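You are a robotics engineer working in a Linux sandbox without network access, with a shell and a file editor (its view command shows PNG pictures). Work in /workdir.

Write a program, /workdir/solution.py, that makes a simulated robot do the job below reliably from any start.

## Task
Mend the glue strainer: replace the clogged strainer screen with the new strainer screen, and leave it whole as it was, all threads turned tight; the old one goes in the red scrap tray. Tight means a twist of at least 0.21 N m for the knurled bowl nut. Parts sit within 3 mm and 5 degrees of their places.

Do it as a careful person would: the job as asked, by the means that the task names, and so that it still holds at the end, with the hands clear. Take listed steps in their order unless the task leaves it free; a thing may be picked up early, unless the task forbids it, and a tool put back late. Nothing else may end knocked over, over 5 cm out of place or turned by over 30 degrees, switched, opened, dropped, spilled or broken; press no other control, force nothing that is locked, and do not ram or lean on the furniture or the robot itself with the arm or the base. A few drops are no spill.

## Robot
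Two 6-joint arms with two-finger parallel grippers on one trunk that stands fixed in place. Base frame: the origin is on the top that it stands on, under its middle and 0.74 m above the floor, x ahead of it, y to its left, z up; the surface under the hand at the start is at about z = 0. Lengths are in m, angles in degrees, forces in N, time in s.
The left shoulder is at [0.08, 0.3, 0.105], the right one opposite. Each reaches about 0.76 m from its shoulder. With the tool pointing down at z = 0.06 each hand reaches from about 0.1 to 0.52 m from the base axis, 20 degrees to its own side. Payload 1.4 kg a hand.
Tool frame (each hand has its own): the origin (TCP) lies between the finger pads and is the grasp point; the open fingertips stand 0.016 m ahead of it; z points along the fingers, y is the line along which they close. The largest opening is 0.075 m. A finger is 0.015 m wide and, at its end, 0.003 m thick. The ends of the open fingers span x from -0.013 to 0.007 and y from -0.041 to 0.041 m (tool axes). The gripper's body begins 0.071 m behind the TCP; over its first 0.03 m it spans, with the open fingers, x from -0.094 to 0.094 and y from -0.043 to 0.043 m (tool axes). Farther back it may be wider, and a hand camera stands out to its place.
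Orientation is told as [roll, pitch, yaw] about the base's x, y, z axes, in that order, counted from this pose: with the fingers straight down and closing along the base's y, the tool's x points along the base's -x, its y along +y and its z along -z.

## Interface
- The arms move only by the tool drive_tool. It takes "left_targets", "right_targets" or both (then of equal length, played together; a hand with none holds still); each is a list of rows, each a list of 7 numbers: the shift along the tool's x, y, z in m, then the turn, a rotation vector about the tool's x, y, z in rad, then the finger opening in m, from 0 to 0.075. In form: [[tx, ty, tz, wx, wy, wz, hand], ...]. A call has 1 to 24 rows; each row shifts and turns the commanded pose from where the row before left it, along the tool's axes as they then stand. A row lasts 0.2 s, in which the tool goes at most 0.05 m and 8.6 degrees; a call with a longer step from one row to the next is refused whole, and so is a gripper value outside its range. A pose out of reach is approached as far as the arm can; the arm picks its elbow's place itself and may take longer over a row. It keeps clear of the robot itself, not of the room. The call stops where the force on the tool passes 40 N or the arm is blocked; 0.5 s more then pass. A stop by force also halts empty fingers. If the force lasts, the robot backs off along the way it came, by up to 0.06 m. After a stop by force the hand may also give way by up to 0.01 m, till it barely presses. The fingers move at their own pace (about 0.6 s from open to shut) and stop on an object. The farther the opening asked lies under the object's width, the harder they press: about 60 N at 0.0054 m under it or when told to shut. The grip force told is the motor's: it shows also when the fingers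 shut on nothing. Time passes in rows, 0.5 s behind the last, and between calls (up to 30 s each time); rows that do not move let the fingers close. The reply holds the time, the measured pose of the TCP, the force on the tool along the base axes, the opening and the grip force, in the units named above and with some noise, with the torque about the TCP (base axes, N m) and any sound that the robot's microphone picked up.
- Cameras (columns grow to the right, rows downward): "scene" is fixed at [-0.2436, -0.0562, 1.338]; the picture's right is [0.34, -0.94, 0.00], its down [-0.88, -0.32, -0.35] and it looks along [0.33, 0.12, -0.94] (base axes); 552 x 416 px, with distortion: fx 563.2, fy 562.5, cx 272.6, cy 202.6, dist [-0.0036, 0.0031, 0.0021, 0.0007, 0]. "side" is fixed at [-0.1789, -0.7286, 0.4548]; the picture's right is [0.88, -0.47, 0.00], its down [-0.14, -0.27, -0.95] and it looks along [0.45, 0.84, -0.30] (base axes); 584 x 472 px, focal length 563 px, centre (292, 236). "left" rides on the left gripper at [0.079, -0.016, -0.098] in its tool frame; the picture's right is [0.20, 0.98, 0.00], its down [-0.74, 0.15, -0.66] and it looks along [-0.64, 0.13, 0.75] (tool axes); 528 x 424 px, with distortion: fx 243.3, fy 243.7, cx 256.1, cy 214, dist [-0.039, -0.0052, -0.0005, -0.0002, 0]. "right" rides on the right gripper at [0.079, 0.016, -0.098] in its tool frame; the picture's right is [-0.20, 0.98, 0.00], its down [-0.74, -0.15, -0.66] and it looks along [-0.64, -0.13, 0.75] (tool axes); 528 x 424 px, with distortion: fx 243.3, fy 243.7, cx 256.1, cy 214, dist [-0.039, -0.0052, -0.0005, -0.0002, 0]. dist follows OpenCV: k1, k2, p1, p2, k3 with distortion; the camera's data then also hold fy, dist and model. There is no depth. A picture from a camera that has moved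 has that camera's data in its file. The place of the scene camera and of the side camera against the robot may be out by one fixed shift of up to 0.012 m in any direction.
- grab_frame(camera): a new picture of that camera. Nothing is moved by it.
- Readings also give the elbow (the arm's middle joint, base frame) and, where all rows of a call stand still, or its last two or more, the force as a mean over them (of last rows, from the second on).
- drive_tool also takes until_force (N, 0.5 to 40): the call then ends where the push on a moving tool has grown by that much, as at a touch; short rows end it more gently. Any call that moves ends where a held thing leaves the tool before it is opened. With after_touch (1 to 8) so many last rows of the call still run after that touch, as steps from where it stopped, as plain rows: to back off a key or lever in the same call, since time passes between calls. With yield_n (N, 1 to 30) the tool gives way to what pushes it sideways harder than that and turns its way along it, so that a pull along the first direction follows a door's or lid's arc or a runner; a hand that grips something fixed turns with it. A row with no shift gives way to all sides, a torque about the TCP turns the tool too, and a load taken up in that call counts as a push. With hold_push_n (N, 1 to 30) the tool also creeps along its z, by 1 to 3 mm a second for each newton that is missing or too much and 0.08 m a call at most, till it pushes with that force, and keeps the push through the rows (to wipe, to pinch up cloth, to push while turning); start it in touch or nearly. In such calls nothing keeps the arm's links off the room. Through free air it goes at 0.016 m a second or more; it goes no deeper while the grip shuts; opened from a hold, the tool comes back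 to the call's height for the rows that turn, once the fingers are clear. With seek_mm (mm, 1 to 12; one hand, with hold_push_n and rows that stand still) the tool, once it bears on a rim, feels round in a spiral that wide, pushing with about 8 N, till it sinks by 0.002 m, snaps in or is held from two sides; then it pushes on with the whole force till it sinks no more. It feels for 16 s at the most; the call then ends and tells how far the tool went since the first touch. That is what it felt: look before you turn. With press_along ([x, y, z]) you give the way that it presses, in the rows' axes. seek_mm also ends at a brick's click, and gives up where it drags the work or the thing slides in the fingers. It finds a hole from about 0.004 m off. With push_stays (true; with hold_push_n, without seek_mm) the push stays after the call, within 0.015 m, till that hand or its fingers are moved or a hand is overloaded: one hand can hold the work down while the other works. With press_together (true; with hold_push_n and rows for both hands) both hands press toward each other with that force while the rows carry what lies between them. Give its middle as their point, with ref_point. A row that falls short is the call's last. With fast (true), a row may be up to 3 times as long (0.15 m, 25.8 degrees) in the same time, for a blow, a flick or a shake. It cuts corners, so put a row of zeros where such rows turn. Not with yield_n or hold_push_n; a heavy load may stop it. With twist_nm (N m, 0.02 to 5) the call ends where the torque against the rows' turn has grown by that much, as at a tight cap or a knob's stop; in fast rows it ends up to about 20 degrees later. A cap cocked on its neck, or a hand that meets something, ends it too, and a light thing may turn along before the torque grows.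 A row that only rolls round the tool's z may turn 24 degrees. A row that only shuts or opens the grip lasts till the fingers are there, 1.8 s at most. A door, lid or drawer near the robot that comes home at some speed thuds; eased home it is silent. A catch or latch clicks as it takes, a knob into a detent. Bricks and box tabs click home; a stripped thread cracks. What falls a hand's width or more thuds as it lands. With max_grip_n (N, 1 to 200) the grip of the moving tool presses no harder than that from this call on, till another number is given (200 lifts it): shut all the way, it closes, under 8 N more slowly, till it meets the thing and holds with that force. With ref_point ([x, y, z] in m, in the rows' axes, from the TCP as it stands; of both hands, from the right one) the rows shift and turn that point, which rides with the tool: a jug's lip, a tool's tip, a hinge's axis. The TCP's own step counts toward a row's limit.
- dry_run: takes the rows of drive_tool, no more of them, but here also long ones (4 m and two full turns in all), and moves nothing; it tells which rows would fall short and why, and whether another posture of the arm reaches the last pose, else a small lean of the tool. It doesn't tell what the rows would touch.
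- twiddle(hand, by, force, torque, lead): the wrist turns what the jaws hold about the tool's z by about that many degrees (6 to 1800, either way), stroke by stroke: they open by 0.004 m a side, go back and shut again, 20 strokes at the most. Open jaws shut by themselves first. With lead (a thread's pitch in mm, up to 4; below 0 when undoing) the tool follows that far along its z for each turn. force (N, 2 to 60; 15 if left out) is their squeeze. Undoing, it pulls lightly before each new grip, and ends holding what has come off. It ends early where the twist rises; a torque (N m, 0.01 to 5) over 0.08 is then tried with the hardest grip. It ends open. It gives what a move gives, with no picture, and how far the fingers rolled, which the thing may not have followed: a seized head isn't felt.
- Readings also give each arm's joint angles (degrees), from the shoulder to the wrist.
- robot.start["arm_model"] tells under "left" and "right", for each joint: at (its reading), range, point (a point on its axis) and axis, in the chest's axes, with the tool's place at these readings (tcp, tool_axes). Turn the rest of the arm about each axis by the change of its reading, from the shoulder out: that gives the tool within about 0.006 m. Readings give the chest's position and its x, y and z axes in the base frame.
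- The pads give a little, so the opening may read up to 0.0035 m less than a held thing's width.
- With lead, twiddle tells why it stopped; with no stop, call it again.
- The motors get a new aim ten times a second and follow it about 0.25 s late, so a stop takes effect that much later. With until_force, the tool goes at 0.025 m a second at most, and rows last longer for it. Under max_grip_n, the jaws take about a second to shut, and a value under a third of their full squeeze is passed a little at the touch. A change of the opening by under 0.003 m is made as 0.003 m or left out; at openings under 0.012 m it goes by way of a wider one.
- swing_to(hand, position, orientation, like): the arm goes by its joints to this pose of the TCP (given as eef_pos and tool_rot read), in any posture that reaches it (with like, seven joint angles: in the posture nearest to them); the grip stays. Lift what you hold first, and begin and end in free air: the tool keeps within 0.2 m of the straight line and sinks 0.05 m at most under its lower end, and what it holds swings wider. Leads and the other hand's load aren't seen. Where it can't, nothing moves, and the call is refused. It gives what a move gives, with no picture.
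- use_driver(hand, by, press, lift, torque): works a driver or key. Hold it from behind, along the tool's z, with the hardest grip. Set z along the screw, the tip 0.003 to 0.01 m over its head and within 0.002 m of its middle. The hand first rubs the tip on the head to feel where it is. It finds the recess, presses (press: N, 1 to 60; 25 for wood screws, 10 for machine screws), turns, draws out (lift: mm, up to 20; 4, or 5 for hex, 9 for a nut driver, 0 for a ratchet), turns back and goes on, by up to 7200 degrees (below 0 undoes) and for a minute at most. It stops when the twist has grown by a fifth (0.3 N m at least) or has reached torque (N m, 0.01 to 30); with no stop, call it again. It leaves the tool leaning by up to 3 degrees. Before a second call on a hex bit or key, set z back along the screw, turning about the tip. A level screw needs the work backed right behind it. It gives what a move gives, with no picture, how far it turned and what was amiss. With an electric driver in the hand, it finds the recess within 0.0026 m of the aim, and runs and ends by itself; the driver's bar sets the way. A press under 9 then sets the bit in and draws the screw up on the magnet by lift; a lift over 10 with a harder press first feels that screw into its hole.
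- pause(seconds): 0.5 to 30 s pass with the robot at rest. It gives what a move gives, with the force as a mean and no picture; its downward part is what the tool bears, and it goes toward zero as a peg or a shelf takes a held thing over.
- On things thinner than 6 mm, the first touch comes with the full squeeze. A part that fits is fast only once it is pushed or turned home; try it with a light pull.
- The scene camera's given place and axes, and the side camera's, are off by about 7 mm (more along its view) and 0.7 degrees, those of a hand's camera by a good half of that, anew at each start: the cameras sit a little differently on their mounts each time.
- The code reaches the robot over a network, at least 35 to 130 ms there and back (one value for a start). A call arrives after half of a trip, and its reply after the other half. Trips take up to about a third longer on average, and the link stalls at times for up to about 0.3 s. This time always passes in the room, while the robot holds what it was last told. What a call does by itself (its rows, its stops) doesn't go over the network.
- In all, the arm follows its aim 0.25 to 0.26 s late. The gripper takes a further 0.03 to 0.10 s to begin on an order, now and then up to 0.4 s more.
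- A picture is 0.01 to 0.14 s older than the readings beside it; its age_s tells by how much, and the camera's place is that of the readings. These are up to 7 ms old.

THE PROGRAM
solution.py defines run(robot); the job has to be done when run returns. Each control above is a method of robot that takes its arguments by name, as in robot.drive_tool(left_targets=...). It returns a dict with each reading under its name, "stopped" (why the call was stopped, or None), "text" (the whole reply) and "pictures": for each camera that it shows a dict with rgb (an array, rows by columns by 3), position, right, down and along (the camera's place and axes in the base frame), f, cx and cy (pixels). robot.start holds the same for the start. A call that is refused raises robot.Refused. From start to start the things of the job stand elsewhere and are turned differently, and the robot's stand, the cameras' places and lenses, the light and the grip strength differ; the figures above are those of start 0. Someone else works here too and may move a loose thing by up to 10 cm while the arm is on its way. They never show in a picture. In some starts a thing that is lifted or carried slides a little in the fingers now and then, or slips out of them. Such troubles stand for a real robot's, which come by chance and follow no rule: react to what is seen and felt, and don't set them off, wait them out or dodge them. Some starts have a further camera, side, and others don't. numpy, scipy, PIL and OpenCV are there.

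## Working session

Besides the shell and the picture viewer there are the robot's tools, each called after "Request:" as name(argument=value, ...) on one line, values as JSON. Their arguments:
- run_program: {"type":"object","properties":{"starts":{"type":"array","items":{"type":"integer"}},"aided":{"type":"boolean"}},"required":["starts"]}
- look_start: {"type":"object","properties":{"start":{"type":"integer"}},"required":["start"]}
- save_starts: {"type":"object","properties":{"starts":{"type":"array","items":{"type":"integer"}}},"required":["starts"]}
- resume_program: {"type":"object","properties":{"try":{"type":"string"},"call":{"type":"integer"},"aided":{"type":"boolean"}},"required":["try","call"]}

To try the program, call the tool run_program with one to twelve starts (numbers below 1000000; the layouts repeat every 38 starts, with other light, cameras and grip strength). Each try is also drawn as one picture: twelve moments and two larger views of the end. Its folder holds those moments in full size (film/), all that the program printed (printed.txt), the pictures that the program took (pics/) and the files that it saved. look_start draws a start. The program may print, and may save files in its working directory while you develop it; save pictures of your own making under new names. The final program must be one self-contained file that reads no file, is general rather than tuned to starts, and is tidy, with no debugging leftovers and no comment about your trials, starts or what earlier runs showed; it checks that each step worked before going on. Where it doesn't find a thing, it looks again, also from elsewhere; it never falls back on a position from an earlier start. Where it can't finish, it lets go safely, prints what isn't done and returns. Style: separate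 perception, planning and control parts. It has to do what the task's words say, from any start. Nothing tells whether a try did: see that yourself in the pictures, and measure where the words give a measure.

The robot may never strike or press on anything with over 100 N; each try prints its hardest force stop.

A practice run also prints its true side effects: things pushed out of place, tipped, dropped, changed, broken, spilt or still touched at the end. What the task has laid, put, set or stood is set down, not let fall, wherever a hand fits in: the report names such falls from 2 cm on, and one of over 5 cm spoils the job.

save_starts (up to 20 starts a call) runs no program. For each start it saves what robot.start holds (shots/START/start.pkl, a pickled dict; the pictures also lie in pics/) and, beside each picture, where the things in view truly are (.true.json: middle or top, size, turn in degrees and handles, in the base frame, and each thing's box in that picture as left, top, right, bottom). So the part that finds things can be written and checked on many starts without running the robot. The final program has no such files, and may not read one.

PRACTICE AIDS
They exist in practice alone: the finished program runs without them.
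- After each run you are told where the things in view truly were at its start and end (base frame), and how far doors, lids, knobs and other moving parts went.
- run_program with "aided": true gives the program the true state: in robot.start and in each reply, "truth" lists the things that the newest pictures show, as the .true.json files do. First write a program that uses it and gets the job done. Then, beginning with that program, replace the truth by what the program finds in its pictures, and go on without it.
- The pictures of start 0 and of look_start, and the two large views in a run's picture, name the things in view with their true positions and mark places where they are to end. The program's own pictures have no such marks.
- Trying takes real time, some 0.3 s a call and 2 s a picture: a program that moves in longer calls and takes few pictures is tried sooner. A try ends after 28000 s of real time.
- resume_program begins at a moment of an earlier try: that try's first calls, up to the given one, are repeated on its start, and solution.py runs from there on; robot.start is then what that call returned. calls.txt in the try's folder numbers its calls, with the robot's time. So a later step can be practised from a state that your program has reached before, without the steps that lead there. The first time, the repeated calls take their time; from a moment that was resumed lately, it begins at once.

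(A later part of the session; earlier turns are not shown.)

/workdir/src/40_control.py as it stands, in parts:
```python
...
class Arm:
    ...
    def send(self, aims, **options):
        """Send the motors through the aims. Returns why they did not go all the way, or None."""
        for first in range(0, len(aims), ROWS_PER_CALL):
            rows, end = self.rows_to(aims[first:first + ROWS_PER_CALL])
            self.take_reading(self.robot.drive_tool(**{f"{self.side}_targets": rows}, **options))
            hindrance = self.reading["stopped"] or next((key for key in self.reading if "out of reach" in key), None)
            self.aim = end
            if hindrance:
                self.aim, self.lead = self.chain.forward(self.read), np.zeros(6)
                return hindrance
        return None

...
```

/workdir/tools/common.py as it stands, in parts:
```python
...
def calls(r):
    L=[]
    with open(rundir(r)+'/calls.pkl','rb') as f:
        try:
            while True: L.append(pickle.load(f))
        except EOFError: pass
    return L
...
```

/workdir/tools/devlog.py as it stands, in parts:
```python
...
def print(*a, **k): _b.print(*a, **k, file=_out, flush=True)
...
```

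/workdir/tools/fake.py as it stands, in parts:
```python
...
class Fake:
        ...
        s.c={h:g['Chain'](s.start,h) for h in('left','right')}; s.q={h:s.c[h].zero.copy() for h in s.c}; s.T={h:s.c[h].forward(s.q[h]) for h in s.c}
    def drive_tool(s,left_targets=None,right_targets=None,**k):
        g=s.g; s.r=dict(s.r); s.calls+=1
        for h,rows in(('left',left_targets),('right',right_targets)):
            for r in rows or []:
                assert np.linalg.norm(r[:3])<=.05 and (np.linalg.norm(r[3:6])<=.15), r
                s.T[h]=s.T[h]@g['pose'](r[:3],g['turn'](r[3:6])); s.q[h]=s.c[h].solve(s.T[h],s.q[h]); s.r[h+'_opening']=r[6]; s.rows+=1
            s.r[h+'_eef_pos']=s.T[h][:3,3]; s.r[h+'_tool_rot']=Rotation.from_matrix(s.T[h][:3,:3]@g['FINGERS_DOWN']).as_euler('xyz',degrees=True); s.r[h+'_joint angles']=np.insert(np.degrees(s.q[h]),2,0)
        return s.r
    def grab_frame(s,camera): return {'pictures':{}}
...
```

View /workdir/runs/014_start0/film.png

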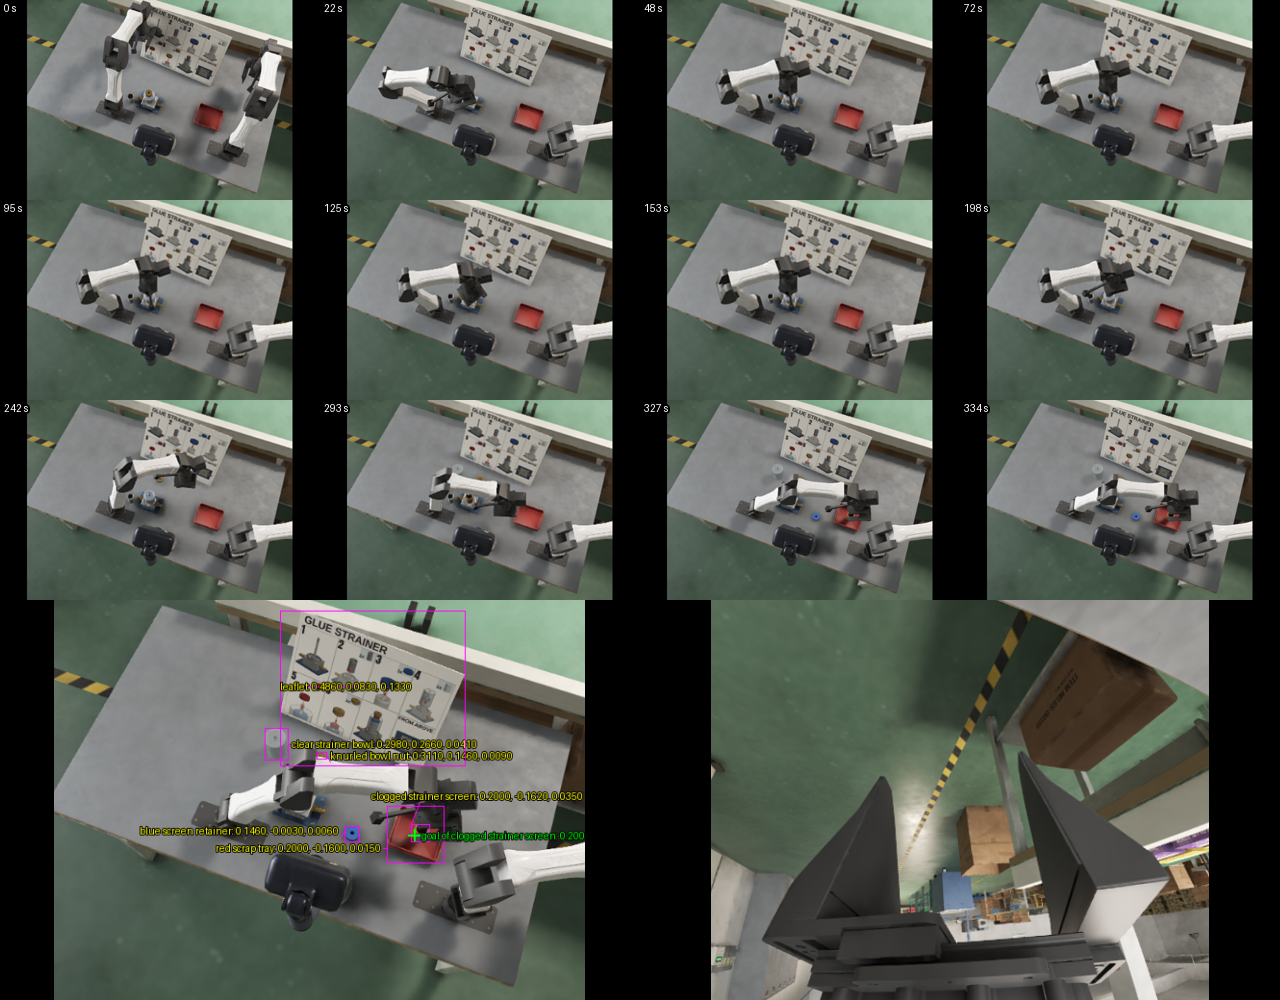

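```bash
cd /workdir && for r in 014_start2 014_start3 014_start6 014_start12 014_start14; do echo == $r; grep ' seated \|screw turns' runs/$r/out.txt | sed 's/array//' | cut -c1-250 | awk '/seated/{print} /screw/{a=b;b=$0} END{print a; print b}'; done; python - <<'E'
import sys; sys.path.insert(0,'tools')
from common import *
L=calls('014_start2')
for e in L[-12:]:
    if e[0]=='drive_tool': print(len(e[1].get('left_targets',[])),{k:v for k,v in e[1].items() if 'targets' not in k},e[2]['text'][:600].replace('\n',' | '),'\n')
E
```

```text
== 014_start2
187 350.8  18 seated tool [164.2 151.1  89.6] lag [-0.   1.2  6.   0.1] F [-1.4  0.5  5.5] M [0.13, 0.15, -0.01] op 0.0339 | load [170.1 148.8  72.7] tilt [-0.1  0.4] true (([170., 150.,  73.]), -93.0, 1)
211 381.9  20 seated tool [167.6 151.1 121.6] lag [0.2 1.1 5.2 0.1] F [-0.2 -1.   7.1] M [0.16, 0.03, 0.01] op 0.0353 | load [169.5 149.1 109.2] tilt [-0.1  0.2] true (([170., 150., 110.]), -89.0, 0)
235 415.5  22 seated tool [165.5 150.8 109.9] lag [-1.5  2.7  5.3  0.4] F [-1.5 -0.6  6. ] M [0.27, 0.04, 0.02] op 0.0549 | load [168.6 148.8  84.1] tilt [-0.2  0.6] true (([171., 149.,  83.]), -90.0, 0)
258 445.4  24 seated tool [168.1 149.6 141. ] lag [-0.2  0.7  4.6  0.1] F [1.3 0.4 4.6] M [0.05, 0.06, -0.01] op 0.0232 | load [169.6 148.3 127.9] tilt [-0.1  0.3] true (([171., 150., 129.]), -89.0, 0)
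335 633.8  27 screw turns 5.9583 tool [171.  151.4 152.5] lag [-1.5 -0.7  2.8  0.4] F [-1.  -0.1  2.3] M [0.22, 0.36, 0.08] op 0.0311 | load [168.3 148.8 141.7] tilt [-0.1 -0.2] true (([170., 150., 142.]), -3.0, 0) stop None
339 642.8  27 screw turns 6.4167 tool [164.1 148.2 152.5] lag [0. 0. 0. 0.] F [ 0.1  0.5 -0.4] M [-0.25, 0.1, -0.11] op 0.0305 | load [168.2 148.9 142. ] tilt [0.2 0.3] true (([170., 150., 142.]), -23.0, 0) stop stopped in row 4 (left hand): the torq
== 014_start3
195 350.3  18 seated tool [116.8 101.3  89. ] lag [0.5 0.8 5.5 0.1] F [-0.2  0.4  6.9] M [0.06, -0.01, -0.01] op 0.0341 | load [118.9  98.7  74. ] tilt [-0.1  0.2] true (([120.,  99.,  73.]), -3.0, 1)
218 382.5  20 seated tool [118.8 100.8 121.7] lag [ 0.3 -0.8  5.6  0.2] F [0.3 0.1 4.7] M [0.13, 0.05, -0.02] op 0.0357 | load [119.9  98.6 109.5] tilt [-0.2  0.8] true (([120., 100., 110.]), -79.0, 1)
243 413.7  23 seated tool [117.6 102.7 107.3] lag [-0.3  1.   5.3  0.2] F [-0.5  1.8  4.8] M [0.11, -0.08, -0.06] op 0.0539 | load [119.8  98.7  83.6] tilt [0.  0.3] true (([120.,  99.,  83.]), -93.0, 0)
266 443.1  25 seated tool [118.5 102.  142.2] lag [ 0.2 -0.   5.6  0. ] F [ 0.3 -1.1  4.9] M [0.08, 0.07, 0.0] op 0.0236 | load [119.5  99.7 128.9] tilt [-0.3  0.3] true (([120., 100., 129.]), -79.0, 0)
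352 634.6  27 screw turns 5.8333 tool [121.  102.  152.2] lag [ 0.7 -1.   2.1  1.2] F [ 0.3 -2.   1.6] M [0.4, 0.13, 0.1] op 0.0304 | load [119.1 100.7 142.2] tilt [-0.1  0.2] true (([120., 100., 142.]), -26.0, 0) stop None
357 645.7  27 screw turns 6.25 tool [118.7 101.1 152.2] lag [0. 0. 0. 0.] F [1.6 0.  0.1] M [0.08, 0.35, -0.01] op 0.0304 | load [119.1  99.9 141.9] tilt [0.1 0.3] true (([120., 100., 142.]), -97.0, 0) stop stopped in row 11 (left hand): the torque g
== 014_start6
187 355.6  19 seated tool [167.9 -53.4  93.3] lag [-0.9 -0.7  5.7 -0.2] F [-0.4 -0.7  2.4] M [-0.13, 0.01, 0.01] op 0.034 | load [169.  -50.6  73.4] tilt [-0.2 -0.3] true (([170., -51.,  73.]), -61.0, 0)
211 391.0  22 seated tool [167.  -52.6 121. ] lag [-1.4  0.1  5.6  0.1] F [0.6 1.  5. ] M [-0.08, -0.06, 0.01] op 0.0357 | load [168.7 -49.5 108.9] tilt [-0.1 -0.6] true (([171., -50., 110.]), -90.0, 1)
238 427.6  25 seated tool [168.8 -50.7 107.3] lag [-1.5 -0.8  3.9 -0.1] F [-1.   0.8  3.6] M [-0.21, -0.01, -0.03] op 0.0548 | load [169.4 -49.6  83.2] tilt [-0.2 -0.2] true (([171., -49.,  83.]), -89.0, 0)
261 456.5  27 seated tool [167.3 -52.  142.9] lag [-0.  -0.2  5.5 -0. ] F [0.1 1.7 5.3] M [-0.07, -0.02, -0.04] op 0.0238 | load [168.4 -49.6 128.2] tilt [-0.  -0.4] true (([170., -50., 129.]), -90.0, 0)
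341 648.6  30 screw turns 6.0 tool [165.3 -48.3 152.1] lag [0.1 0.9 2.5 1.6] F [2.  1.7 4.7] M [-0.54, 0.38, 0.26] op 0.0305 | load [166.8 -48.8 141.6] tilt [-0.8 -0.2] true (([170., -50., 142.]), 7.0, 0) stop None
346 658.5  30 screw turns 6.5 tool [169.9 -51.  151.8] lag [0. 0. 0. 0.] F [ 0.4  0.4 -0.4] M [-0.18, 0.18, -0.07] op 0.0302 | load [169.4 -50.7 141.7] tilt [-0.4 -0.3] true (([170., -50., 142.]), -3.0, 0) stop stopped in row 3 (right hand): the torq
== 014_start12
207 364.7  19 seated tool [167.9  53.   92.3] lag [0.9 0.2 3.  0.1] F [ 0.9 -1.2  2.8] M [0.11, 0.0, 0.01] op 0.0341 | load [170.1  49.3  71.6] tilt [-0.3  0.7] true (([169.,  50.,  73.]), -141.0, 1)
230 393.7  22 seated tool [169.2  51.8 121.7] lag [1.2 0.9 3.4 0.1] F [ 0.6 -1.6  4.4] M [0.01, 0.05, 0.03] op 0.0352 | load [170.5  49.5 109. ] tilt [-0.1  0.1] true (([171.,  50., 110.]), -99.0, 0)
257 429.7  25 seated tool [167.9  52.7 108. ] lag [-0.3  3.7  3.7 -0.2] F [ 0.3 -0.2  3.5] M [0.15, -0.04, 0.06] op 0.0541 | load [169.5  49.5  83. ] tilt [-0.   0.1] true (([170.,  50.,  83.]), -92.0, 0)
280 461.1  27 seated tool [168.3  50.3 142.3] lag [-0.2  1.7  3.3 -0.2] F [ 0.4 -1.2  2.9] M [0.03, 0.05, -0.02] op 0.024 | load [169.2  49.4 128.6] tilt [-0.3  0.1] true (([170.,  50., 129.]), -81.0, 0)
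367 652.3  29 screw turns 5.8333 tool [170.9  51.2 152.6] lag [-0.9 -0.9  1.9  0.6] F [-1.9  0.1  3.1] M [-0.05, -0.27, 0.02] op 0.0306 | load [169.9  50.2 141.8] tilt [0.5 0.3] true (([170.,  50., 142.]), 69.0, 0) stop None
371 661.4  29 screw turns 6.2222 tool [167.8  52.6 153.3] lag [0. 0. 0. 0.] F [ 0.  -1.2  1.1] M [0.09, -0.09, -0.11] op 0.0304 | load [168.8  50.2 141.9] tilt [ 0.3 -0.1] true (([170.,  50., 142.]), -7.0, 0) stop stopped in row 11 (left hand): the t
== 014_start14
198 352.9  18 seated tool [168.  102.8  92.2] lag [-0.4  1.7  4.8  0.1] F [-1.  -0.7  6.2] M [0.04, -0.08, 0.01] op 0.0333 | load [170.   99.6  73.8] tilt [-0.  0.] true (([170.,  99.,  73.]), -2.0, 1)
221 381.7  21 seated tool [167.7 101.2 120.3] lag [-0.3  0.8  3.9 -0.1] F [ 0.4 -1.3  3.2] M [0.04, 0.03, -0.01] op 0.0359 | load [169.   99.7 109.2] tilt [-0.1  0.3] true (([170., 100., 110.]), -110.0, 0)
246 416.3  23 seated tool [166.4 101.6 109.2] lag [-1.4  1.2  3.   0.1] F [ 0.6 -1.6  3.7] M [0.18, 0.06, 0.01] op 0.0536 | load [168.4  99.1  83.2] tilt [-0.2  0.6] true (([170.,  99.,  83.]), -90.0, 0)
269 445.6  25 seated tool [168.6 101.4 143.2] lag [-0.   1.   5.4  0.1] F [ 0.3 -0.4  5.2] M [0.06, 0.01, 0.01] op 0.0241 | load [170.2  99.7 128. ] tilt [-0.3  0.2] true (([170., 100., 129.]), -80.0, 1)
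351 635.6  27 screw turns 5.8333 tool [168.2  99.5 154.1] lag [-0.6 -3.3  2.9  0.9] F [-0.8  1.   2.2] M [-0.4, -0.22, 0.11] op 0.0303 | load [168.2  99.3 141.6] tilt [-0.1  0.4] true (([170., 100., 142.]), 48.0, 0) stop None
355 645.4  27 screw turns 6.25 tool [167.9 100.  153.5] lag [0. 0. 0. 0.] F [1.6 0.9 0.2] M [-0.09, 0.28, -0.09] op 0.0303 | load [168.7  98.8 142.1] tilt [-0.3  0.5] true (([170., 100., 142.]), -22.0, 0) stop stopped in row 11 (left hand): the torqu
22 {} t: 627.2 | left_eef_pos: [0.1648, 0.1383, 0.1572] | left_tool_rot: [-1.7, -9.9, 22.9] | left_force: [0.8, -2.2, 1.8] | left_torque: [-0.01, -0.04, 0.02] | left_opening: 0.0515 | left_gripper_force: 0.0 | left_joint angles: [52.4, -18.2, 0.0, 111.4, 82.6, 99.2, 74.8] | left_elbow: [0.0218, 0.3491, 0.3561] | right_eef_pos: [0.18, -0.5072, 0.1796] | right_tool_rot: [-0.1, -19.9, -59.9] | right_force: [0.6, -0.4, -0.7] | right_torque: [0.0, 0.0, -0.01] | right_opening: 0.075 | right_gripper_force: 0.1 | right_joint angles: [-59.8, -14.5, 0.0, 104.5, 70.1, 90.1, 0.0] | right_elbow: [0.037, -0.2599, 0.3611] | left joints allow a tur 

1 {'max_grip_n': 60} t: 628.7 | left_eef_pos: [0.1652, 0.1392, 0.1573] | left_tool_rot: [-1.5, -10.1, 23.2] | left_force: [-1.0, 1.3, 0.1] | left_mean force: [-0.71, 0.92, 0.0] | left_torque: [-0.11, -0.11, 0.06] | left_opening: 0.0311 | left_gripper_force: 55.6 | left_joint angles: [52.4, -18.1, 0.0, 111.3, 82.8, 99.4, 75.1] | left_elbow: [0.0218, 0.3491, 0.3561] | right_eef_pos: [0.18, -0.5072, 0.1796] | right_tool_rot: [-0.1, -19.9, -59.9] | right_force: [-0.2, 0.3, -0.4] | right_mean force: [0.04, -0.21, 0.1] | right_torque: [0.0, 0.03, 0.01] | right_opening: 0.075 | right_gripper_force: 0.1 | right_joint angles: [-59.9, -14.5, 0.0, 104.5, 70. 

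22 {'twist_nm': 0.35} t: 633.8 | left_eef_pos: [0.1681, 0.1408, 0.1575] | left_tool_rot: [3.9, -9.3, -142.3] | left_force: [-1.0, -0.1, 2.3] | left_torque: [0.22, 0.36, 0.08] | left_opening: 0.0311 | left_gripper_force: 55.5 | left_joint angles: [61.2, -20.3, 0.0, 112.8, 82.1, 81.4, -80.4] | left_elbow: [0.0259, 0.363, 0.353] | right_eef_pos: [0.18, -0.5072, 0.1796] | right_tool_rot: [-0.1, -19.9, -59.9] | right_force: [0.0, -0.4, 0.1] | right_torque: [0.02, 0.02, 0.0] | right_opening: 0.075 | right_gripper_force: 0.1 | right_joint angles: [-59.9, -14.5, 0.0, 104.5, 70.1, 90.1, 0.0] | right_elbow: [0.037, -0.2599, 0.3611] | left joints allow a turn 

1 {} t: 634.8 | left_eef_pos: [0.1683, 0.1405, 0.1573] | left_tool_rot: [4.0, -9.4, -142.4] | left_force: [1.0, -0.5, 1.8] | left_mean force: [0.21, -0.32, 2.08] | left_torque: [-0.02, 0.03, -0.01] | left_opening: 0.0521 | left_gripper_force: 0.0 | left_joint angles: [61.2, -20.3, 0.0, 112.8, 82.0, 81.4, -80.5] | left_elbow: [0.025, 0.3628, 0.3531] | right_eef_pos: [0.18, -0.5072, 0.1796] | right_tool_rot: [-0.1, -19.9, -59.9] | right_force: [0.3, 0.0, -0.1] | right_mean force: [0.11, -0.05, -0.08] | right_torque: [-0.03, -0.01, 0.0] | right_opening: 0.075 | right_gripper_force: 0.0 | right_joint angles: [-59.9, -14.5, 0.0, 104.5,  

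22 {} t: 639.8 | left_eef_pos: [0.1645, 0.1377, 0.1562] | left_tool_rot: [-1.8, -9.9, 23.0] | left_force: [-1.1, 1.0, -1.4] | left_torque: [-0.06, -0.04, -0.02] | left_opening: 0.0521 | left_gripper_force: 0.0 | left_joint angles: [52.6, -18.2, 0.0, 111.6, 82.4, 99.1, 75.0] | left_elbow: [0.0221, 0.3499, 0.3561] | right_eef_pos: [0.18, -0.5072, 0.1796] | right_tool_rot: [-0.1, -19.9, -59.9] | right_force: [-0.1, 0.6, 0.1] | right_torque: [-0.02, 0.0, -0.01] | right_opening: 0.075 | right_gripper_force: 0.0 | right_joint angles: [-59.9, -14.5, 0.0, 104.5, 70.1, 90.1, 0.0] | right_elbow: [0.037, -0.2599, 0.3611] | left joints allow a  

1 {'max_grip_n': 60} t: 641.3 | left_eef_pos: [0.1648, 0.1392, 0.1564] | left_tool_rot: [-1.6, -9.9, 23.1] | left_force: [-1.2, 0.4, 0.0] | left_mean force: [-0.64, 0.47, -0.14] | left_torque: [0.02, -0.05, 0.01] | left_opening: 0.0305 | left_gripper_force: 55.5 | left_joint angles: [52.3, -18.3, 0.0, 111.6, 82.6, 99.1, 74.9] | left_elbow: [0.0221, 0.3499, 0.3561] | right_eef_pos: [0.18, -0.5072, 0.1796] | right_tool_rot: [-0.1, -19.9, -59.9] | right_force: [0.8, -0.1, -0.7] | right_mean force: [0.0, 0.01, 0.06] | right_torque: [-0.03, 0.0, -0.01] | right_opening: 0.075 | right_gripper_force: 0.1 | right_joint angles: [-59.9, -14.5, 0.0, 104.5, 70 

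22 {'twist_nm': 0.35} t: 642.8 | left_eef_pos: [0.1634, 0.1395, 0.1563] | left_tool_rot: [-1.5, -10.3, 5.6] | left_force: [0.1, 0.5, -0.4] | left_torque: [-0.25, 0.1, -0.11] | left_opening: 0.0305 | left_gripper_force: 56.0 | left_joint angles: [53.0, -18.3, 0.0, 111.7, 79.9, 98.0, 58.0] | left_elbow: [0.0221, 0.3499, 0.3561] | right_eef_pos: [0.18, -0.5072, 0.1796] | right_tool_rot: [-0.1, -19.9, -59.9] | right_force: [-0.6, -0.9, 0.3] | right_torque: [-0.05, 0.01, -0.03] | right_opening: 0.075 | right_gripper_force: 0.0 | right_joint angles: [-59.9, -14.5, 0.0, 104.5, 70.1, 90.1, 0.0] | right_elbow: [0.037, -0.2599, 0.3611] | left joints allow a  

1 {} t: 643.8 | left_eef_pos: [0.1636, 0.1391, 0.1563] | left_tool_rot: [-1.6, -10.3, 6.1] | left_force: [0.0, -0.4, -0.6] | left_mean force: [0.18, 0.45, -0.72] | left_torque: [0.0, 0.03, -0.05] | left_opening: 0.0515 | left_gripper_force: 0.0 | left_joint angles: [53.0, -18.3, 0.0, 111.7, 79.9, 98.0, 58.5] | left_elbow: [0.0221, 0.3499, 0.3561] | right_eef_pos: [0.18, -0.5072, 0.1796] | right_tool_rot: [-0.1, -19.9, -59.9] | right_force: [0.7, -0.3, -0.2] | right_mean force: [-0.08, 0.06, -0.11] | right_torque: [-0.03, -0.02, 0.03] | right_opening: 0.075 | right_gripper_force: 0.1 | right_joint angles: [-59.9, -14.5, 0.0, 104.5,  

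12 {} t: 646.8 | left_eef_pos: [0.1673, 0.1417, 0.1773] | left_tool_rot: [0.7, -11.9, -56.3] | left_force: [0.5, -0.9, 0.0] | left_torque: [-0.02, 0.03, 0.03] | left_opening: 0.0515 | left_gripper_force: 0.1 | left_joint angles: [56.5, -17.5, 0.0, 106.4, 79.1, 90.8, 0.2] | left_elbow: [0.0271, 0.3489, 0.3569] | right_eef_pos: [0.18, -0.5072, 0.1796] | right_tool_rot: [-0.1, -19.9, -59.9] | right_force: [-0.5, -0.8, -0.4] | right_torque: [-0.02, 0.03, 0.0] | right_opening: 0.075 | right_gripper_force: 0.0 | right_joint angles: [-59.9, -14.5, 0.0, 104.5, 70.1, 90.1, 0.0] | right_elbow: [0.037, -0.2599, 0.3611] | left joints allow a tu 

24 {} t: 652.7 | left_eef_pos: [0.2629, 0.4155, 0.2014] | left_tool_rot: [2.9, -22.4, 16.5] | left_force: [0.9, 1.0, 1.7] | left_torque: [-0.01, 0.03, -0.05] | left_opening: 0.0515 | left_gripper_force: 0.1 | left_joint angles: [-28.8, -17.0, 0.0, 101.7, 72.8, 88.2, -11.3] | left_elbow: [0.0102, 0.2721, 0.3569] | right_eef_pos: [0.1801, -0.5071, 0.1796] | right_tool_rot: [-0.1, -19.9, -59.9] | right_force: [-0.5, 0.2, 0.0] | right_torque: [-0.02, 0.02, -0.01] | right_opening: 0.075 | right_gripper_force: 0.0 | right_joint angles: [-59.8, -14.5, 0.0, 104.5, 70.1, 90.1, 0.0] | right_elbow: [0.037, -0.2599, 0.3611] | left joints allow  

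8 {} t: 654.9 | left_eef_pos: [0.1892, 0.5183, 0.1861] | left_tool_rot: [1.7, -22.7, 58.6] | left_force: [0.1, 0.2, -0.8] | left_torque: [-0.01, 0.03, -0.01] | left_opening: 0.0515 | left_gripper_force: 0.1 | left_joint angles: [-58.2, -13.7, 0.0, 103.0, 68.1, 91.9, 0.4] | left_elbow: [0.0381, 0.2641, 0.3619] | right_eef_pos: [0.18, -0.5072, 0.1796] | right_tool_rot: [-0.1, -19.9, -59.9] | right_force: [-0.5, 0.3, -0.3] | right_torque: [0.03, -0.02, -0.02] | right_opening: 0.075 | right_gripper_force: 0.1 | right_joint angles: [-59.9, -14.5, 0.0, 104.5, 70.1, 90.1, 0.0] | right_elbow: [0.037, -0.2599, 0.3611] | left joints allow a  
```

```bash
cd /workdir && sed -n '338,343p' runs/014_start2/calls.txt | cut -c1-200; sed -n '344,349p' runs/014_start6/calls.txt | cut -c1-200; cat > solution.py <<'E'
import numpy as np
from scipy.spatial.transform import Rotation as R
def run(robot):
    r=robot.start; s='left' if r['left_gripper_force']>10 else 'right'
    A=R.from_euler('xyz',r[s+'_tool_rot'],degrees=True).as_matrix()@np.diag([-1,1,-1]); ax=A.T@[0,0,-1]
    for i in range(34):
        d=1.5 if i<16 else 3
        r=robot.drive_tool(**{s+'_targets':[[0,0,0,*(ax*np.radians(d)).tolist(),0],[0]*7,[0]*7]},ref_point=[0,0,0.011])
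        p=robot.grab_frame(camera=s)
        t=[t for t in p['truth'] if 'nut' in t['name']]
        print(i,r[s+'_tool_rot'][2],r[s+'_torque'],t[0]['yaw'] if t else None,r['stopped'],[l for l in r['text'].split('\n') if 'heard' in l or 'sound' in l])
E
```

```text
338 641.3 s drive_tool
339 642.8 s drive_tool
340 643.8 s drive_tool
341 646.8 s drive_tool
342 646.9 s grab_frame
343 652.7 s drive_tool
344 656.4 s drive_tool
345 657.4 s drive_tool
346 658.5 s drive_tool
347 659.5 s drive_tool
348 663.1 s drive_tool
349 663.2 s grab_frame
```

Request:
resume_program(try="014_start2", call=339, aided=true)

```text
start 2: the program ran to its end; ended at 688 s after 68 calls; force stops 0; side effects: strainer nut is still touched; picture: runs/015_start2/film.png
truly, at the start (base frame, m): new strainer screen middle [0.007, 0.088, 0.031], turned -155.0 degrees; blue screen retainer middle [0.17, 0.15, 0.11], turned -90.0 degrees; clear strainer bowl middle [0.17, 0.15, 0.083], turned -90.0 degrees; red sealing collar middle [0.17, 0.15, 0.128], turned -90.0 degrees; knurled bowl nut middle [0.17, 0.15, 0.142], turned -90.0 degrees; clogged strainer screen middle [0.17, 0.15, 0.073], turned -90.0 degrees; red scrap tray inside top [0.2, -0.16, 0.004], turned -90.0 degrees; leaflet middle [0.454, 0.24, 0.133], turned -86.0 degrees; red scrap tray middle [0.2, -0.16, 0.015], turned -90.0 degrees
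truly, at the end (base frame, m): new strainer screen middle [0.17, 0.149, 0.073], turned -94.0 degrees; blue screen retainer middle [0.17, 0.15, 0.11], turned -89.0 degrees; clear strainer bowl middle [0.171, 0.15, 0.083], turned -90.0 degrees; red sealing collar middle [0.17, 0.15, 0.129], turned -90.0 degrees; knurled bowl nut middle [0.17, 0.15, 0.142], turned -34.0 degrees; clogged strainer screen middle [0.197, -0.163, 0.035], turned -130.0 degrees; red scrap tray inside top [0.2, -0.16, 0.004], turned -90.0 degrees; leaflet middle [0.454, 0.24, 0.133], turned -86.0 degrees; red scrap tray middle [0.2, -0.16, 0.015], turned -90.0 degrees
0 5.4 [-0.3, -0.01, 0.04] -23.0 None []
1 5.4 [0.05, -0.1, 0.24] -23.0 None []
2 5.0 [-0.15, -0.06, 0.47] -23.0 None []
3 4.2 [0.22, -0.23, 0.53] -24.0 None []
4 3.1 [0.18, -0.17, 0.61] -25.0 None []
5 1.8 [0.14, -0.17, 0.61] -26.0 None []
6 0.6 [0.12, -0.14, 0.66] -27.0 None []
7 -0.6 [0.13, -0.13, 0.68] -28.0 None []
8 -2.0 [0.34, -0.15, 0.7] -29.0 None []
9 -3.0 [0.3, -0.2, 0.75] -29.0 None []
10 -4.3 [0.36, -0.17, 0.76] -30.0 None []
11 -5.7 [0.32, -0.19, 0.77] -31.0 None []
12 -7.7 [-0.34, 0.06, 0.75] -31.0 None []
13 -9.3 [0.29, -0.07, 0.69] -31.0 None []
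14 -11.3 [0.44, -0.02, 0.64] -32.0 None []
15 -13.0 [0.5, -0.02, 0.57] -32.0 None []
16 -17.0 [0.23, -0.02, 0.47] -32.0 None []
17 -20.2 [0.42, -0.02, 0.41] -32.0 None []
18 -23.6 [0.47, -0.02, 0.37] -32.0 None []
19 -26.9 [0.5, -0.11, 0.31] -32.0 None []
20 -29.8 [0.52, 0.05, 0.34] -32.0 None []
21 -31.5 [0.51, -0.02, 0.55] -32.0 None []
22 -33.9 [0.48, -0.03, 0.56] -33.0 None []
23 -36.1 [0.53, -0.34, 0.69] -33.0 None []
24 -38.4 [0.65, -0.3, 0.8] -33.0 None []
25 -42.4 [0.27, 0.08, 0.67] -34.0 None []
26 -46.1 [0.55, -0.39, 0.58] -34.0 None []
27 -49.5 [0.27, -0.04, 0.53] -34.0 None []
28 -53.3 [0.56, -0.3, 0.43] -34.0 None []
29 -56.6 [0.47, -0.43, 0.3] -34.0 None []
30 -60.7 [0.47, -0.5, 0.28] -34.0 None []
31 -62.7 [0.28, -0.45, 0.33] -34.0 None []
32 -64.7 [0.42, -0.42, 0.57] -34.0 None []
33 -66.7 [0.34, -0.42, 0.7] -34.0 None []
```

```bash
cd /workdir && grep -A16 'STEP part nut goal onto' runs/014_start10/out.txt | grep -v ' sight ' | cut -c1-250; grep 'entered\|entry\|strokes' runs/014_start10/out.txt | tail -3 | cut -c1-250;  python - <<'E'
import sys; sys.path.insert(0,'tools')
from common import *
L=calls('014_start10')
for e in L[-3:]:
    if e[0]=='drive_tool': 
        print(np.round(e[1].get('left_targets',[])[0],4),len(e[1].get('left_targets',[])),{k:v for k,v in e[1].items() if 'targets' not in k},e[2] if isinstance(e[2],str) else [l for l in e[2]['text'].split('\n') if not l.startswith('right')],'\n')
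E
```

```text
270 476.3  25 STEP part nut goal onto the stud
271 476.3  26 grip part nut side left room 0.0219 pitch 10.0 heading 0.2776
272 478.2  26 travel left 4 [  8.6  -7.2 116.1  62.2  90.   -0. ]
274 481.7  26 look tool [292.  262.2 107.1] lag [ 0.5 -1.1  2.7 -0.5] F [-0.5 -0.6  0.2] M [-0.03, -0.02, -0.01] op 0.0515
276 483.9  26 look tool [291.2 254.8  46.7] lag [ 0.2  0.9  1.9 -0. ] F [2.4 0.7 1.5] M [0.02, 0.03, -0.07] op 0.0515
281 491.1  26 look tool [290.1 251.9 105.5] lag [-1.2  1.2 -3.7  0.3] F [ 0.3 -0.6 -0.6] M [0.01, -0.06, 0.05] op 0.0304 | load [290.4 252.2  93.8] tilt [ 0.7 -0.2] true (array([292., 250.,  94.]), 107.0, 1)
281 491.1  26 travel left 3 [ 53.2 -17.  106.9  80.7  89.1  -0.8]
283 494.1  26 look tool [169.1 148.  175.6] lag [ 0.2 -2.2 -0.4  0.1] F [-0.3  0.5 -0.2] M [-0.04, 0.01, -0.02] op 0.0304 | load [169.6 147.9 164.2] tilt [-0.4  1.1] true (array([170., 148., 165.]), 61.0, 0)
266 471.6  25 entered tool [167.9 152.9 151.5] lag [-0.4  1.   0.2  0.1] F [ 0.4 -0.6  0.8] M [0.04, 0.02, 0.0] op 0.0235 | load [169.5 151.5 139.3] tilt [ 0.1 -0.4] true (array([170., 150., 139.]), -89.0, 1)
289 499.8  27 entry tool [168.8 149.8 167.7] lag [-0.7  0.1 -0.8  0.1] F [ 0.6 -1.4 -2.2] M [-0.03, -0.03, -0.04] op 0.0304 | load [169.1 149.9 156.2] tilt [0.1 0.2] true (array([171., 150., 157.]), 61.0, 1)
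290 501.5  27 entered tool [168.2 149.9 160.2] lag [-1.5 -0.1  3.6  0.2] F [ 0.8 -0.4  6.3] M [0.16, 0.21, 0.01] op 0.0303 | load [168.5 150.  148.8] tilt [0.3 0.3] true (array([170., 150., 149.]), 65.0, 0)
[ 0.0006  0.0002  0.0029 -0.0007  0.0007  0.0005  0.    ] 5 {} ['t: 501.5', 'left_eef_pos: [0.168, 0.145, 0.1636]', 'left_tool_rot: [-2.2, -10.6, -54.0]', 'left_force: [0.8, -0.4, 6.3]', 'left_torque: [0.16, 0.21, 0.01]', 'left_opening: 0.0303', 'left_gripper_force: 53.0', 'left_joint angles: [53.2, -17.3, 0.0, 109.4, 77.3, 87.7, -0.7]', 'left_elbow: [0.0251, 0.3471, 0.3572]', "left joints allow a turn about the tool's z of: [130.0, -130.0]", 'chest position: [0.0001, 0.0, 0.105]', 'chest axes: [[1.0, 0.0, 0.0], [0.0, 1.0, 0.0], [0.0, 0.0, 1.0]]'] 

[-3.000e-04  1.000e-04 -1.000e-03 -2.240e-02 -6.000e-04 -1.291e-01
  0.000e+00] 10 {} ['t: 504.6', 'left_eef_pos: [0.193, 0.1519, 0.1637]', 'left_tool_rot: [-2.1, -15.2, 21.6]', 'left_force: [0.2, 0.4, 0.6]', 'left_torque: [0.01, -0.07, 0.02]', 'left_opening: 0.0', 'left_gripper_force: 41.1', 'left_joint angles: [47.8, -18.4, 0.0, 109.9, 81.0, 103.4, 68.1]', 'left_elbow: [0.017, 0.3469, 0.356]', "left joints allow a turn about the tool's z of: [210.0, -40.0]", 'chest position: [0.0001, 0.0, 0.105]', 'chest axes: [[1.0, 0.0, 0.0], [0.0, 1.0, 0.0], [0.0, 0.0, 1.0]]', 'stopped in row 10 (left hand): the held thing left the tool; the commanded pose is now the measured one'] 

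[ 0.0236  0.0022 -0.0043  0.0212  0.1177  0.1385  0.    ] 19 {'twist_nm': 0.35} row 1 steps farther than a row can; nothing moved 
```

View /workdir/runs/014_start10/film.png

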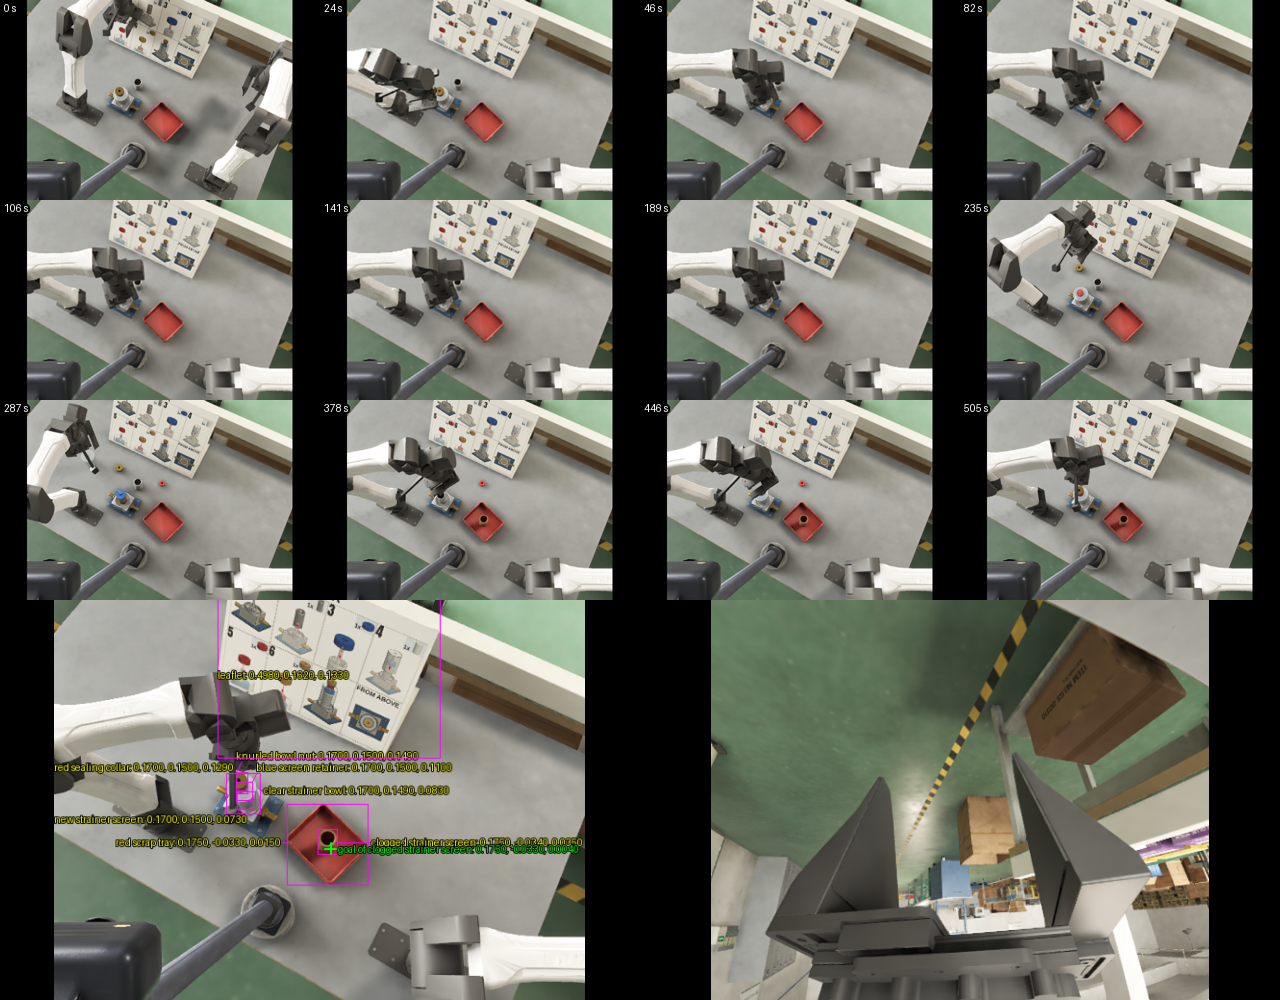

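```bash
cd /workdir && python - <<'E'
import sys; sys.path.insert(0,'tools')
from common import *
np.set_printoptions(suppress=True,linewidth=200)
L=calls('014_start10')
print(np.array(L[-2][1]['left_targets']))
print([t for t in L[-2][2].get('truth',[]) if 'nut' in t['name']])
L=calls('013_start20')
for i,e in enumerate(L):
    if isinstance(e[2],dict) and e[2].get('stopped') and 'left the tool' in e[2]['stopped']:
        print(i,np.array(e[1]['right_targets'])); print(L[i-1][2].get('right_eef_pos'),L[i-2][2].get('right_eef_pos'),[l for l in e[2]['text'].split('\n') if not l.startswith('left')])
E
grep -n 'DROP' -B6 -A3 runs/013_start20/out.txt | cut -c1-300 | head -40
```

```text
[[-0.0003  0.0001 -0.001  -0.0224 -0.0006 -0.1291  0.    ]
 [-0.0001  0.0001 -0.     -0.0224 -0.0006 -0.129   0.    ]
 [-0.0001  0.     -0.     -0.0224 -0.0006 -0.1291  0.    ]
 [-0.0001  0.0001 -0.0001 -0.0223 -0.0007 -0.1291  0.    ]
 [-0.0001  0.      0.     -0.0222 -0.0007 -0.1292  0.    ]
 [-0.0002  0.0001 -0.     -0.0223 -0.0007 -0.1292  0.    ]
 [-0.0001  0.     -0.0001 -0.0221 -0.0006 -0.1292  0.    ]
 [-0.0001  0.0001  0.     -0.0222 -0.0007 -0.1293  0.    ]
 [-0.0001  0.     -0.     -0.0221 -0.0006 -0.1293  0.    ]
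 [-0.0001  0.0001 -0.0001 -0.022  -0.0006 -0.1293  0.    ]]
[{'name': 'knurled bowl nut', 'centre': [0.17, 0.15, 0.149], 'size': [0.031, 0.031, 0.018], 'yaw': 56.0, 'tilt': 0, 'foot_top_z': [0.14, 0.158]}]
325 [[ 0.0141 -0.0058 -0.0125  0.0058  0.0051  0.069   0.    ]
 [ 0.012  -0.0045 -0.0188  0.0117 -0.011   0.0656  0.    ]
 [ 0.0127 -0.0049 -0.0183  0.0116 -0.0116  0.0669  0.    ]
 [ 0.0133 -0.0053 -0.0177  0.0116 -0.0122  0.0683  0.    ]
 [ 0.0139 -0.0058 -0.0171  0.0116 -0.0127  0.0699  0.    ]
 [ 0.0145 -0.0063 -0.0164  0.0114 -0.0134  0.0714  0.    ]
 [ 0.0105 -0.0183  0.0011  0.0115  0.0175  0.0291  0.    ]
 [ 0.0106 -0.0197  0.0044  0.0095  0.0237  0.0222  0.    ]
 [ 0.0118 -0.0189  0.0047  0.0069  0.0243  0.0231  0.    ]
 [ 0.      0.      0.      0.     -0.     -0.      0.    ]]
None [0.1019, 0.0919, 0.1079] ['t: 537.6', 'right_eef_pos: [0.1234, 0.0205, 0.1767]', 'right_tool_rot: [3.9, -11.3, 75.5]', 'right_force: [-0.6, 0.2, 0.4]', 'right_torque: [-0.02, -0.02, 0.04]', 'right_opening: 0.0', 'right_gripper_force: 41.1', 'right_joint angles: [76.8, 12.5, 0.0, 78.1, 78.1, 86.3, 1.2]', 'right_elbow: [0.078, -0.2249, 0.363]', "right joints allow a turn about the tool's z of: [120.0, -120.0]", 'chest position: [0.0, -0.0, 0.1049]', 'chest axes: [[1.0, 0.0, 0.0], [0.0, 1.0, 0.0], [0.0, 0.0, 1.0]]', 'heard: thud', 'stopped in row 5 (right hand): the held thing left the tool; the commanded pose is now the measured one']
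```

```bash
cd /workdir && cat > solution.py <<'E'
import numpy as np
def run(robot):
    s='left'
    for i in range(10):
        r=robot.drive_tool(left_targets=[[-0.0003 if i==0 else -0.0001,0.0001,-0.001*(i==0),-0.0224,-0.0006,-0.1291,0]])
        p=robot.grab_frame(camera=s)
        t=[t for t in p['truth'] if 'nut' in t['name']]
        print(i,r[s+'_eef_pos'],r[s+'_tool_rot'],r[s+'_force'],r[s+'_torque'],r[s+'_opening'],(t[0]['yaw'],t[0]['centre'],t[0]['tilt']) if t else None,r['stopped'])
E
```

```text
(no output)
```

Request:
resume_program(try="014_start10", call=290, aided=true)

```text
start 10: the program ran to its end; ended at 512 s after 20 calls; force stops 0; side effects: strainer nut is still touched; picture: runs/016_start10/film.png
truly, at the start (base frame, m): new strainer screen middle [0.261, 0.133, 0.031], turned 5.0 degrees; blue screen retainer middle [0.17, 0.15, 0.11], turned -90.0 degrees; clear strainer bowl middle [0.17, 0.15, 0.083], turned -90.0 degrees; red sealing collar middle [0.17, 0.15, 0.128], turned -90.0 degrees; knurled bowl nut middle [0.17, 0.15, 0.142], turned -90.0 degrees; clogged strainer screen middle [0.17, 0.15, 0.073], turned -90.0 degrees; red scrap tray inside top [0.175, -0.033, 0.004], turned 73.0 degrees; leaflet middle [0.498, 0.162, 0.133], turned -89.0 degrees; red scrap tray middle [0.175, -0.033, 0.015], turned 73.0 degrees; ink cartridge middle [0.77, 0.05, 0.098], turned -90.0 degrees
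truly, at the end (base frame, m): new strainer screen middle [0.17, 0.15, 0.073], turned 10.0 degrees; blue screen retainer middle [0.17, 0.15, 0.11], turned 9.0 degrees; clear strainer bowl middle [0.17, 0.149, 0.083], turned -91.0 degrees; red sealing collar middle [0.17, 0.15, 0.129], turned -88.0 degrees; knurled bowl nut middle [0.17, 0.15, 0.149], turned 51.0 degrees; clogged strainer screen middle [0.175, -0.034, 0.035], turned -129.0 degrees; red scrap tray inside top [0.175, -0.033, 0.004], turned 73.0 degrees; red scrap tray middle [0.175, -0.033, 0.015], turned 73.0 degrees; leaflet middle [0.498, 0.162, 0.133], turned -89.0 degrees
0 [0.169, 0.1456, 0.164] [-1.9, -11.2, -50.1] [1.0, -1.4, 4.8] [0.11, -0.01, -0.65] 0.0303 (68.0, [0.17, 0.15, 0.149], 0) None
1 [0.1691, 0.1459, 0.1639] [-1.8, -11.0, -44.7] [0.3, -1.7, 6.9] [0.14, -0.02, -0.83] 0.0306 (68.0, [0.17, 0.15, 0.149], 0) None
2 [0.1695, 0.1454, 0.1636] [-1.9, -10.9, -35.8] [-0.6, -0.2, 4.4] [0.03, -0.15, -0.53] 0.0309 (68.0, [0.17, 0.15, 0.149], 0) None
3 [0.1708, 0.1446, 0.1634] [-2.1, -10.9, -26.2] [-0.6, 1.2, 1.8] [0.07, -0.18, -0.29] 0.0304 (68.0, [0.17, 0.15, 0.149], 0) None
4 [0.1709, 0.1451, 0.1633] [-2.2, -10.6, -20.2] [-0.7, -2.5, 0.9] [0.11, -0.12, -0.59] 0.0299 (68.0, [0.17, 0.15, 0.149], 0) None
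5 [0.1726, 0.1448, 0.1635] [-2.0, -10.8, -14.1] [1.8, 1.9, 3.0] [-0.2, 0.15, -0.78] 0.0303 (68.0, [0.17, 0.15, 0.149], 0) None
6 [0.1752, 0.1453, 0.1636] [-2.1, -11.1, -3.8] [3.1, 0.1, 6.0] [-0.14, 0.05, -0.28] 0.0301 (68.0, [0.17, 0.15, 0.149], 0) None
7 [0.1765, 0.1458, 0.1636] [-2.0, -11.3, 3.1] [3.6, 1.4, 3.4] [-0.26, 0.04, -0.55] 0.0294 (68.0, [0.17, 0.15, 0.149], 0) None
8 [0.194, 0.1494, 0.1642] [-2.0, -15.9, 13.6] [0.8, 0.5, -0.9] [0.02, -0.07, 0.03] 0.0 (51.0, [0.17, 0.15, 0.149], 0) stopped in row 1 (left hand): the held thing left the tool; the commanded pose is now the measured one
9 [0.1905, 0.1487, 0.1637] [-2.6, -14.8, 20.7] [-0.4, 1.1, 0.0] [-0.03, 0.0, -0.08] 0.0 (51.0, [0.17, 0.15, 0.149], 0) None
```

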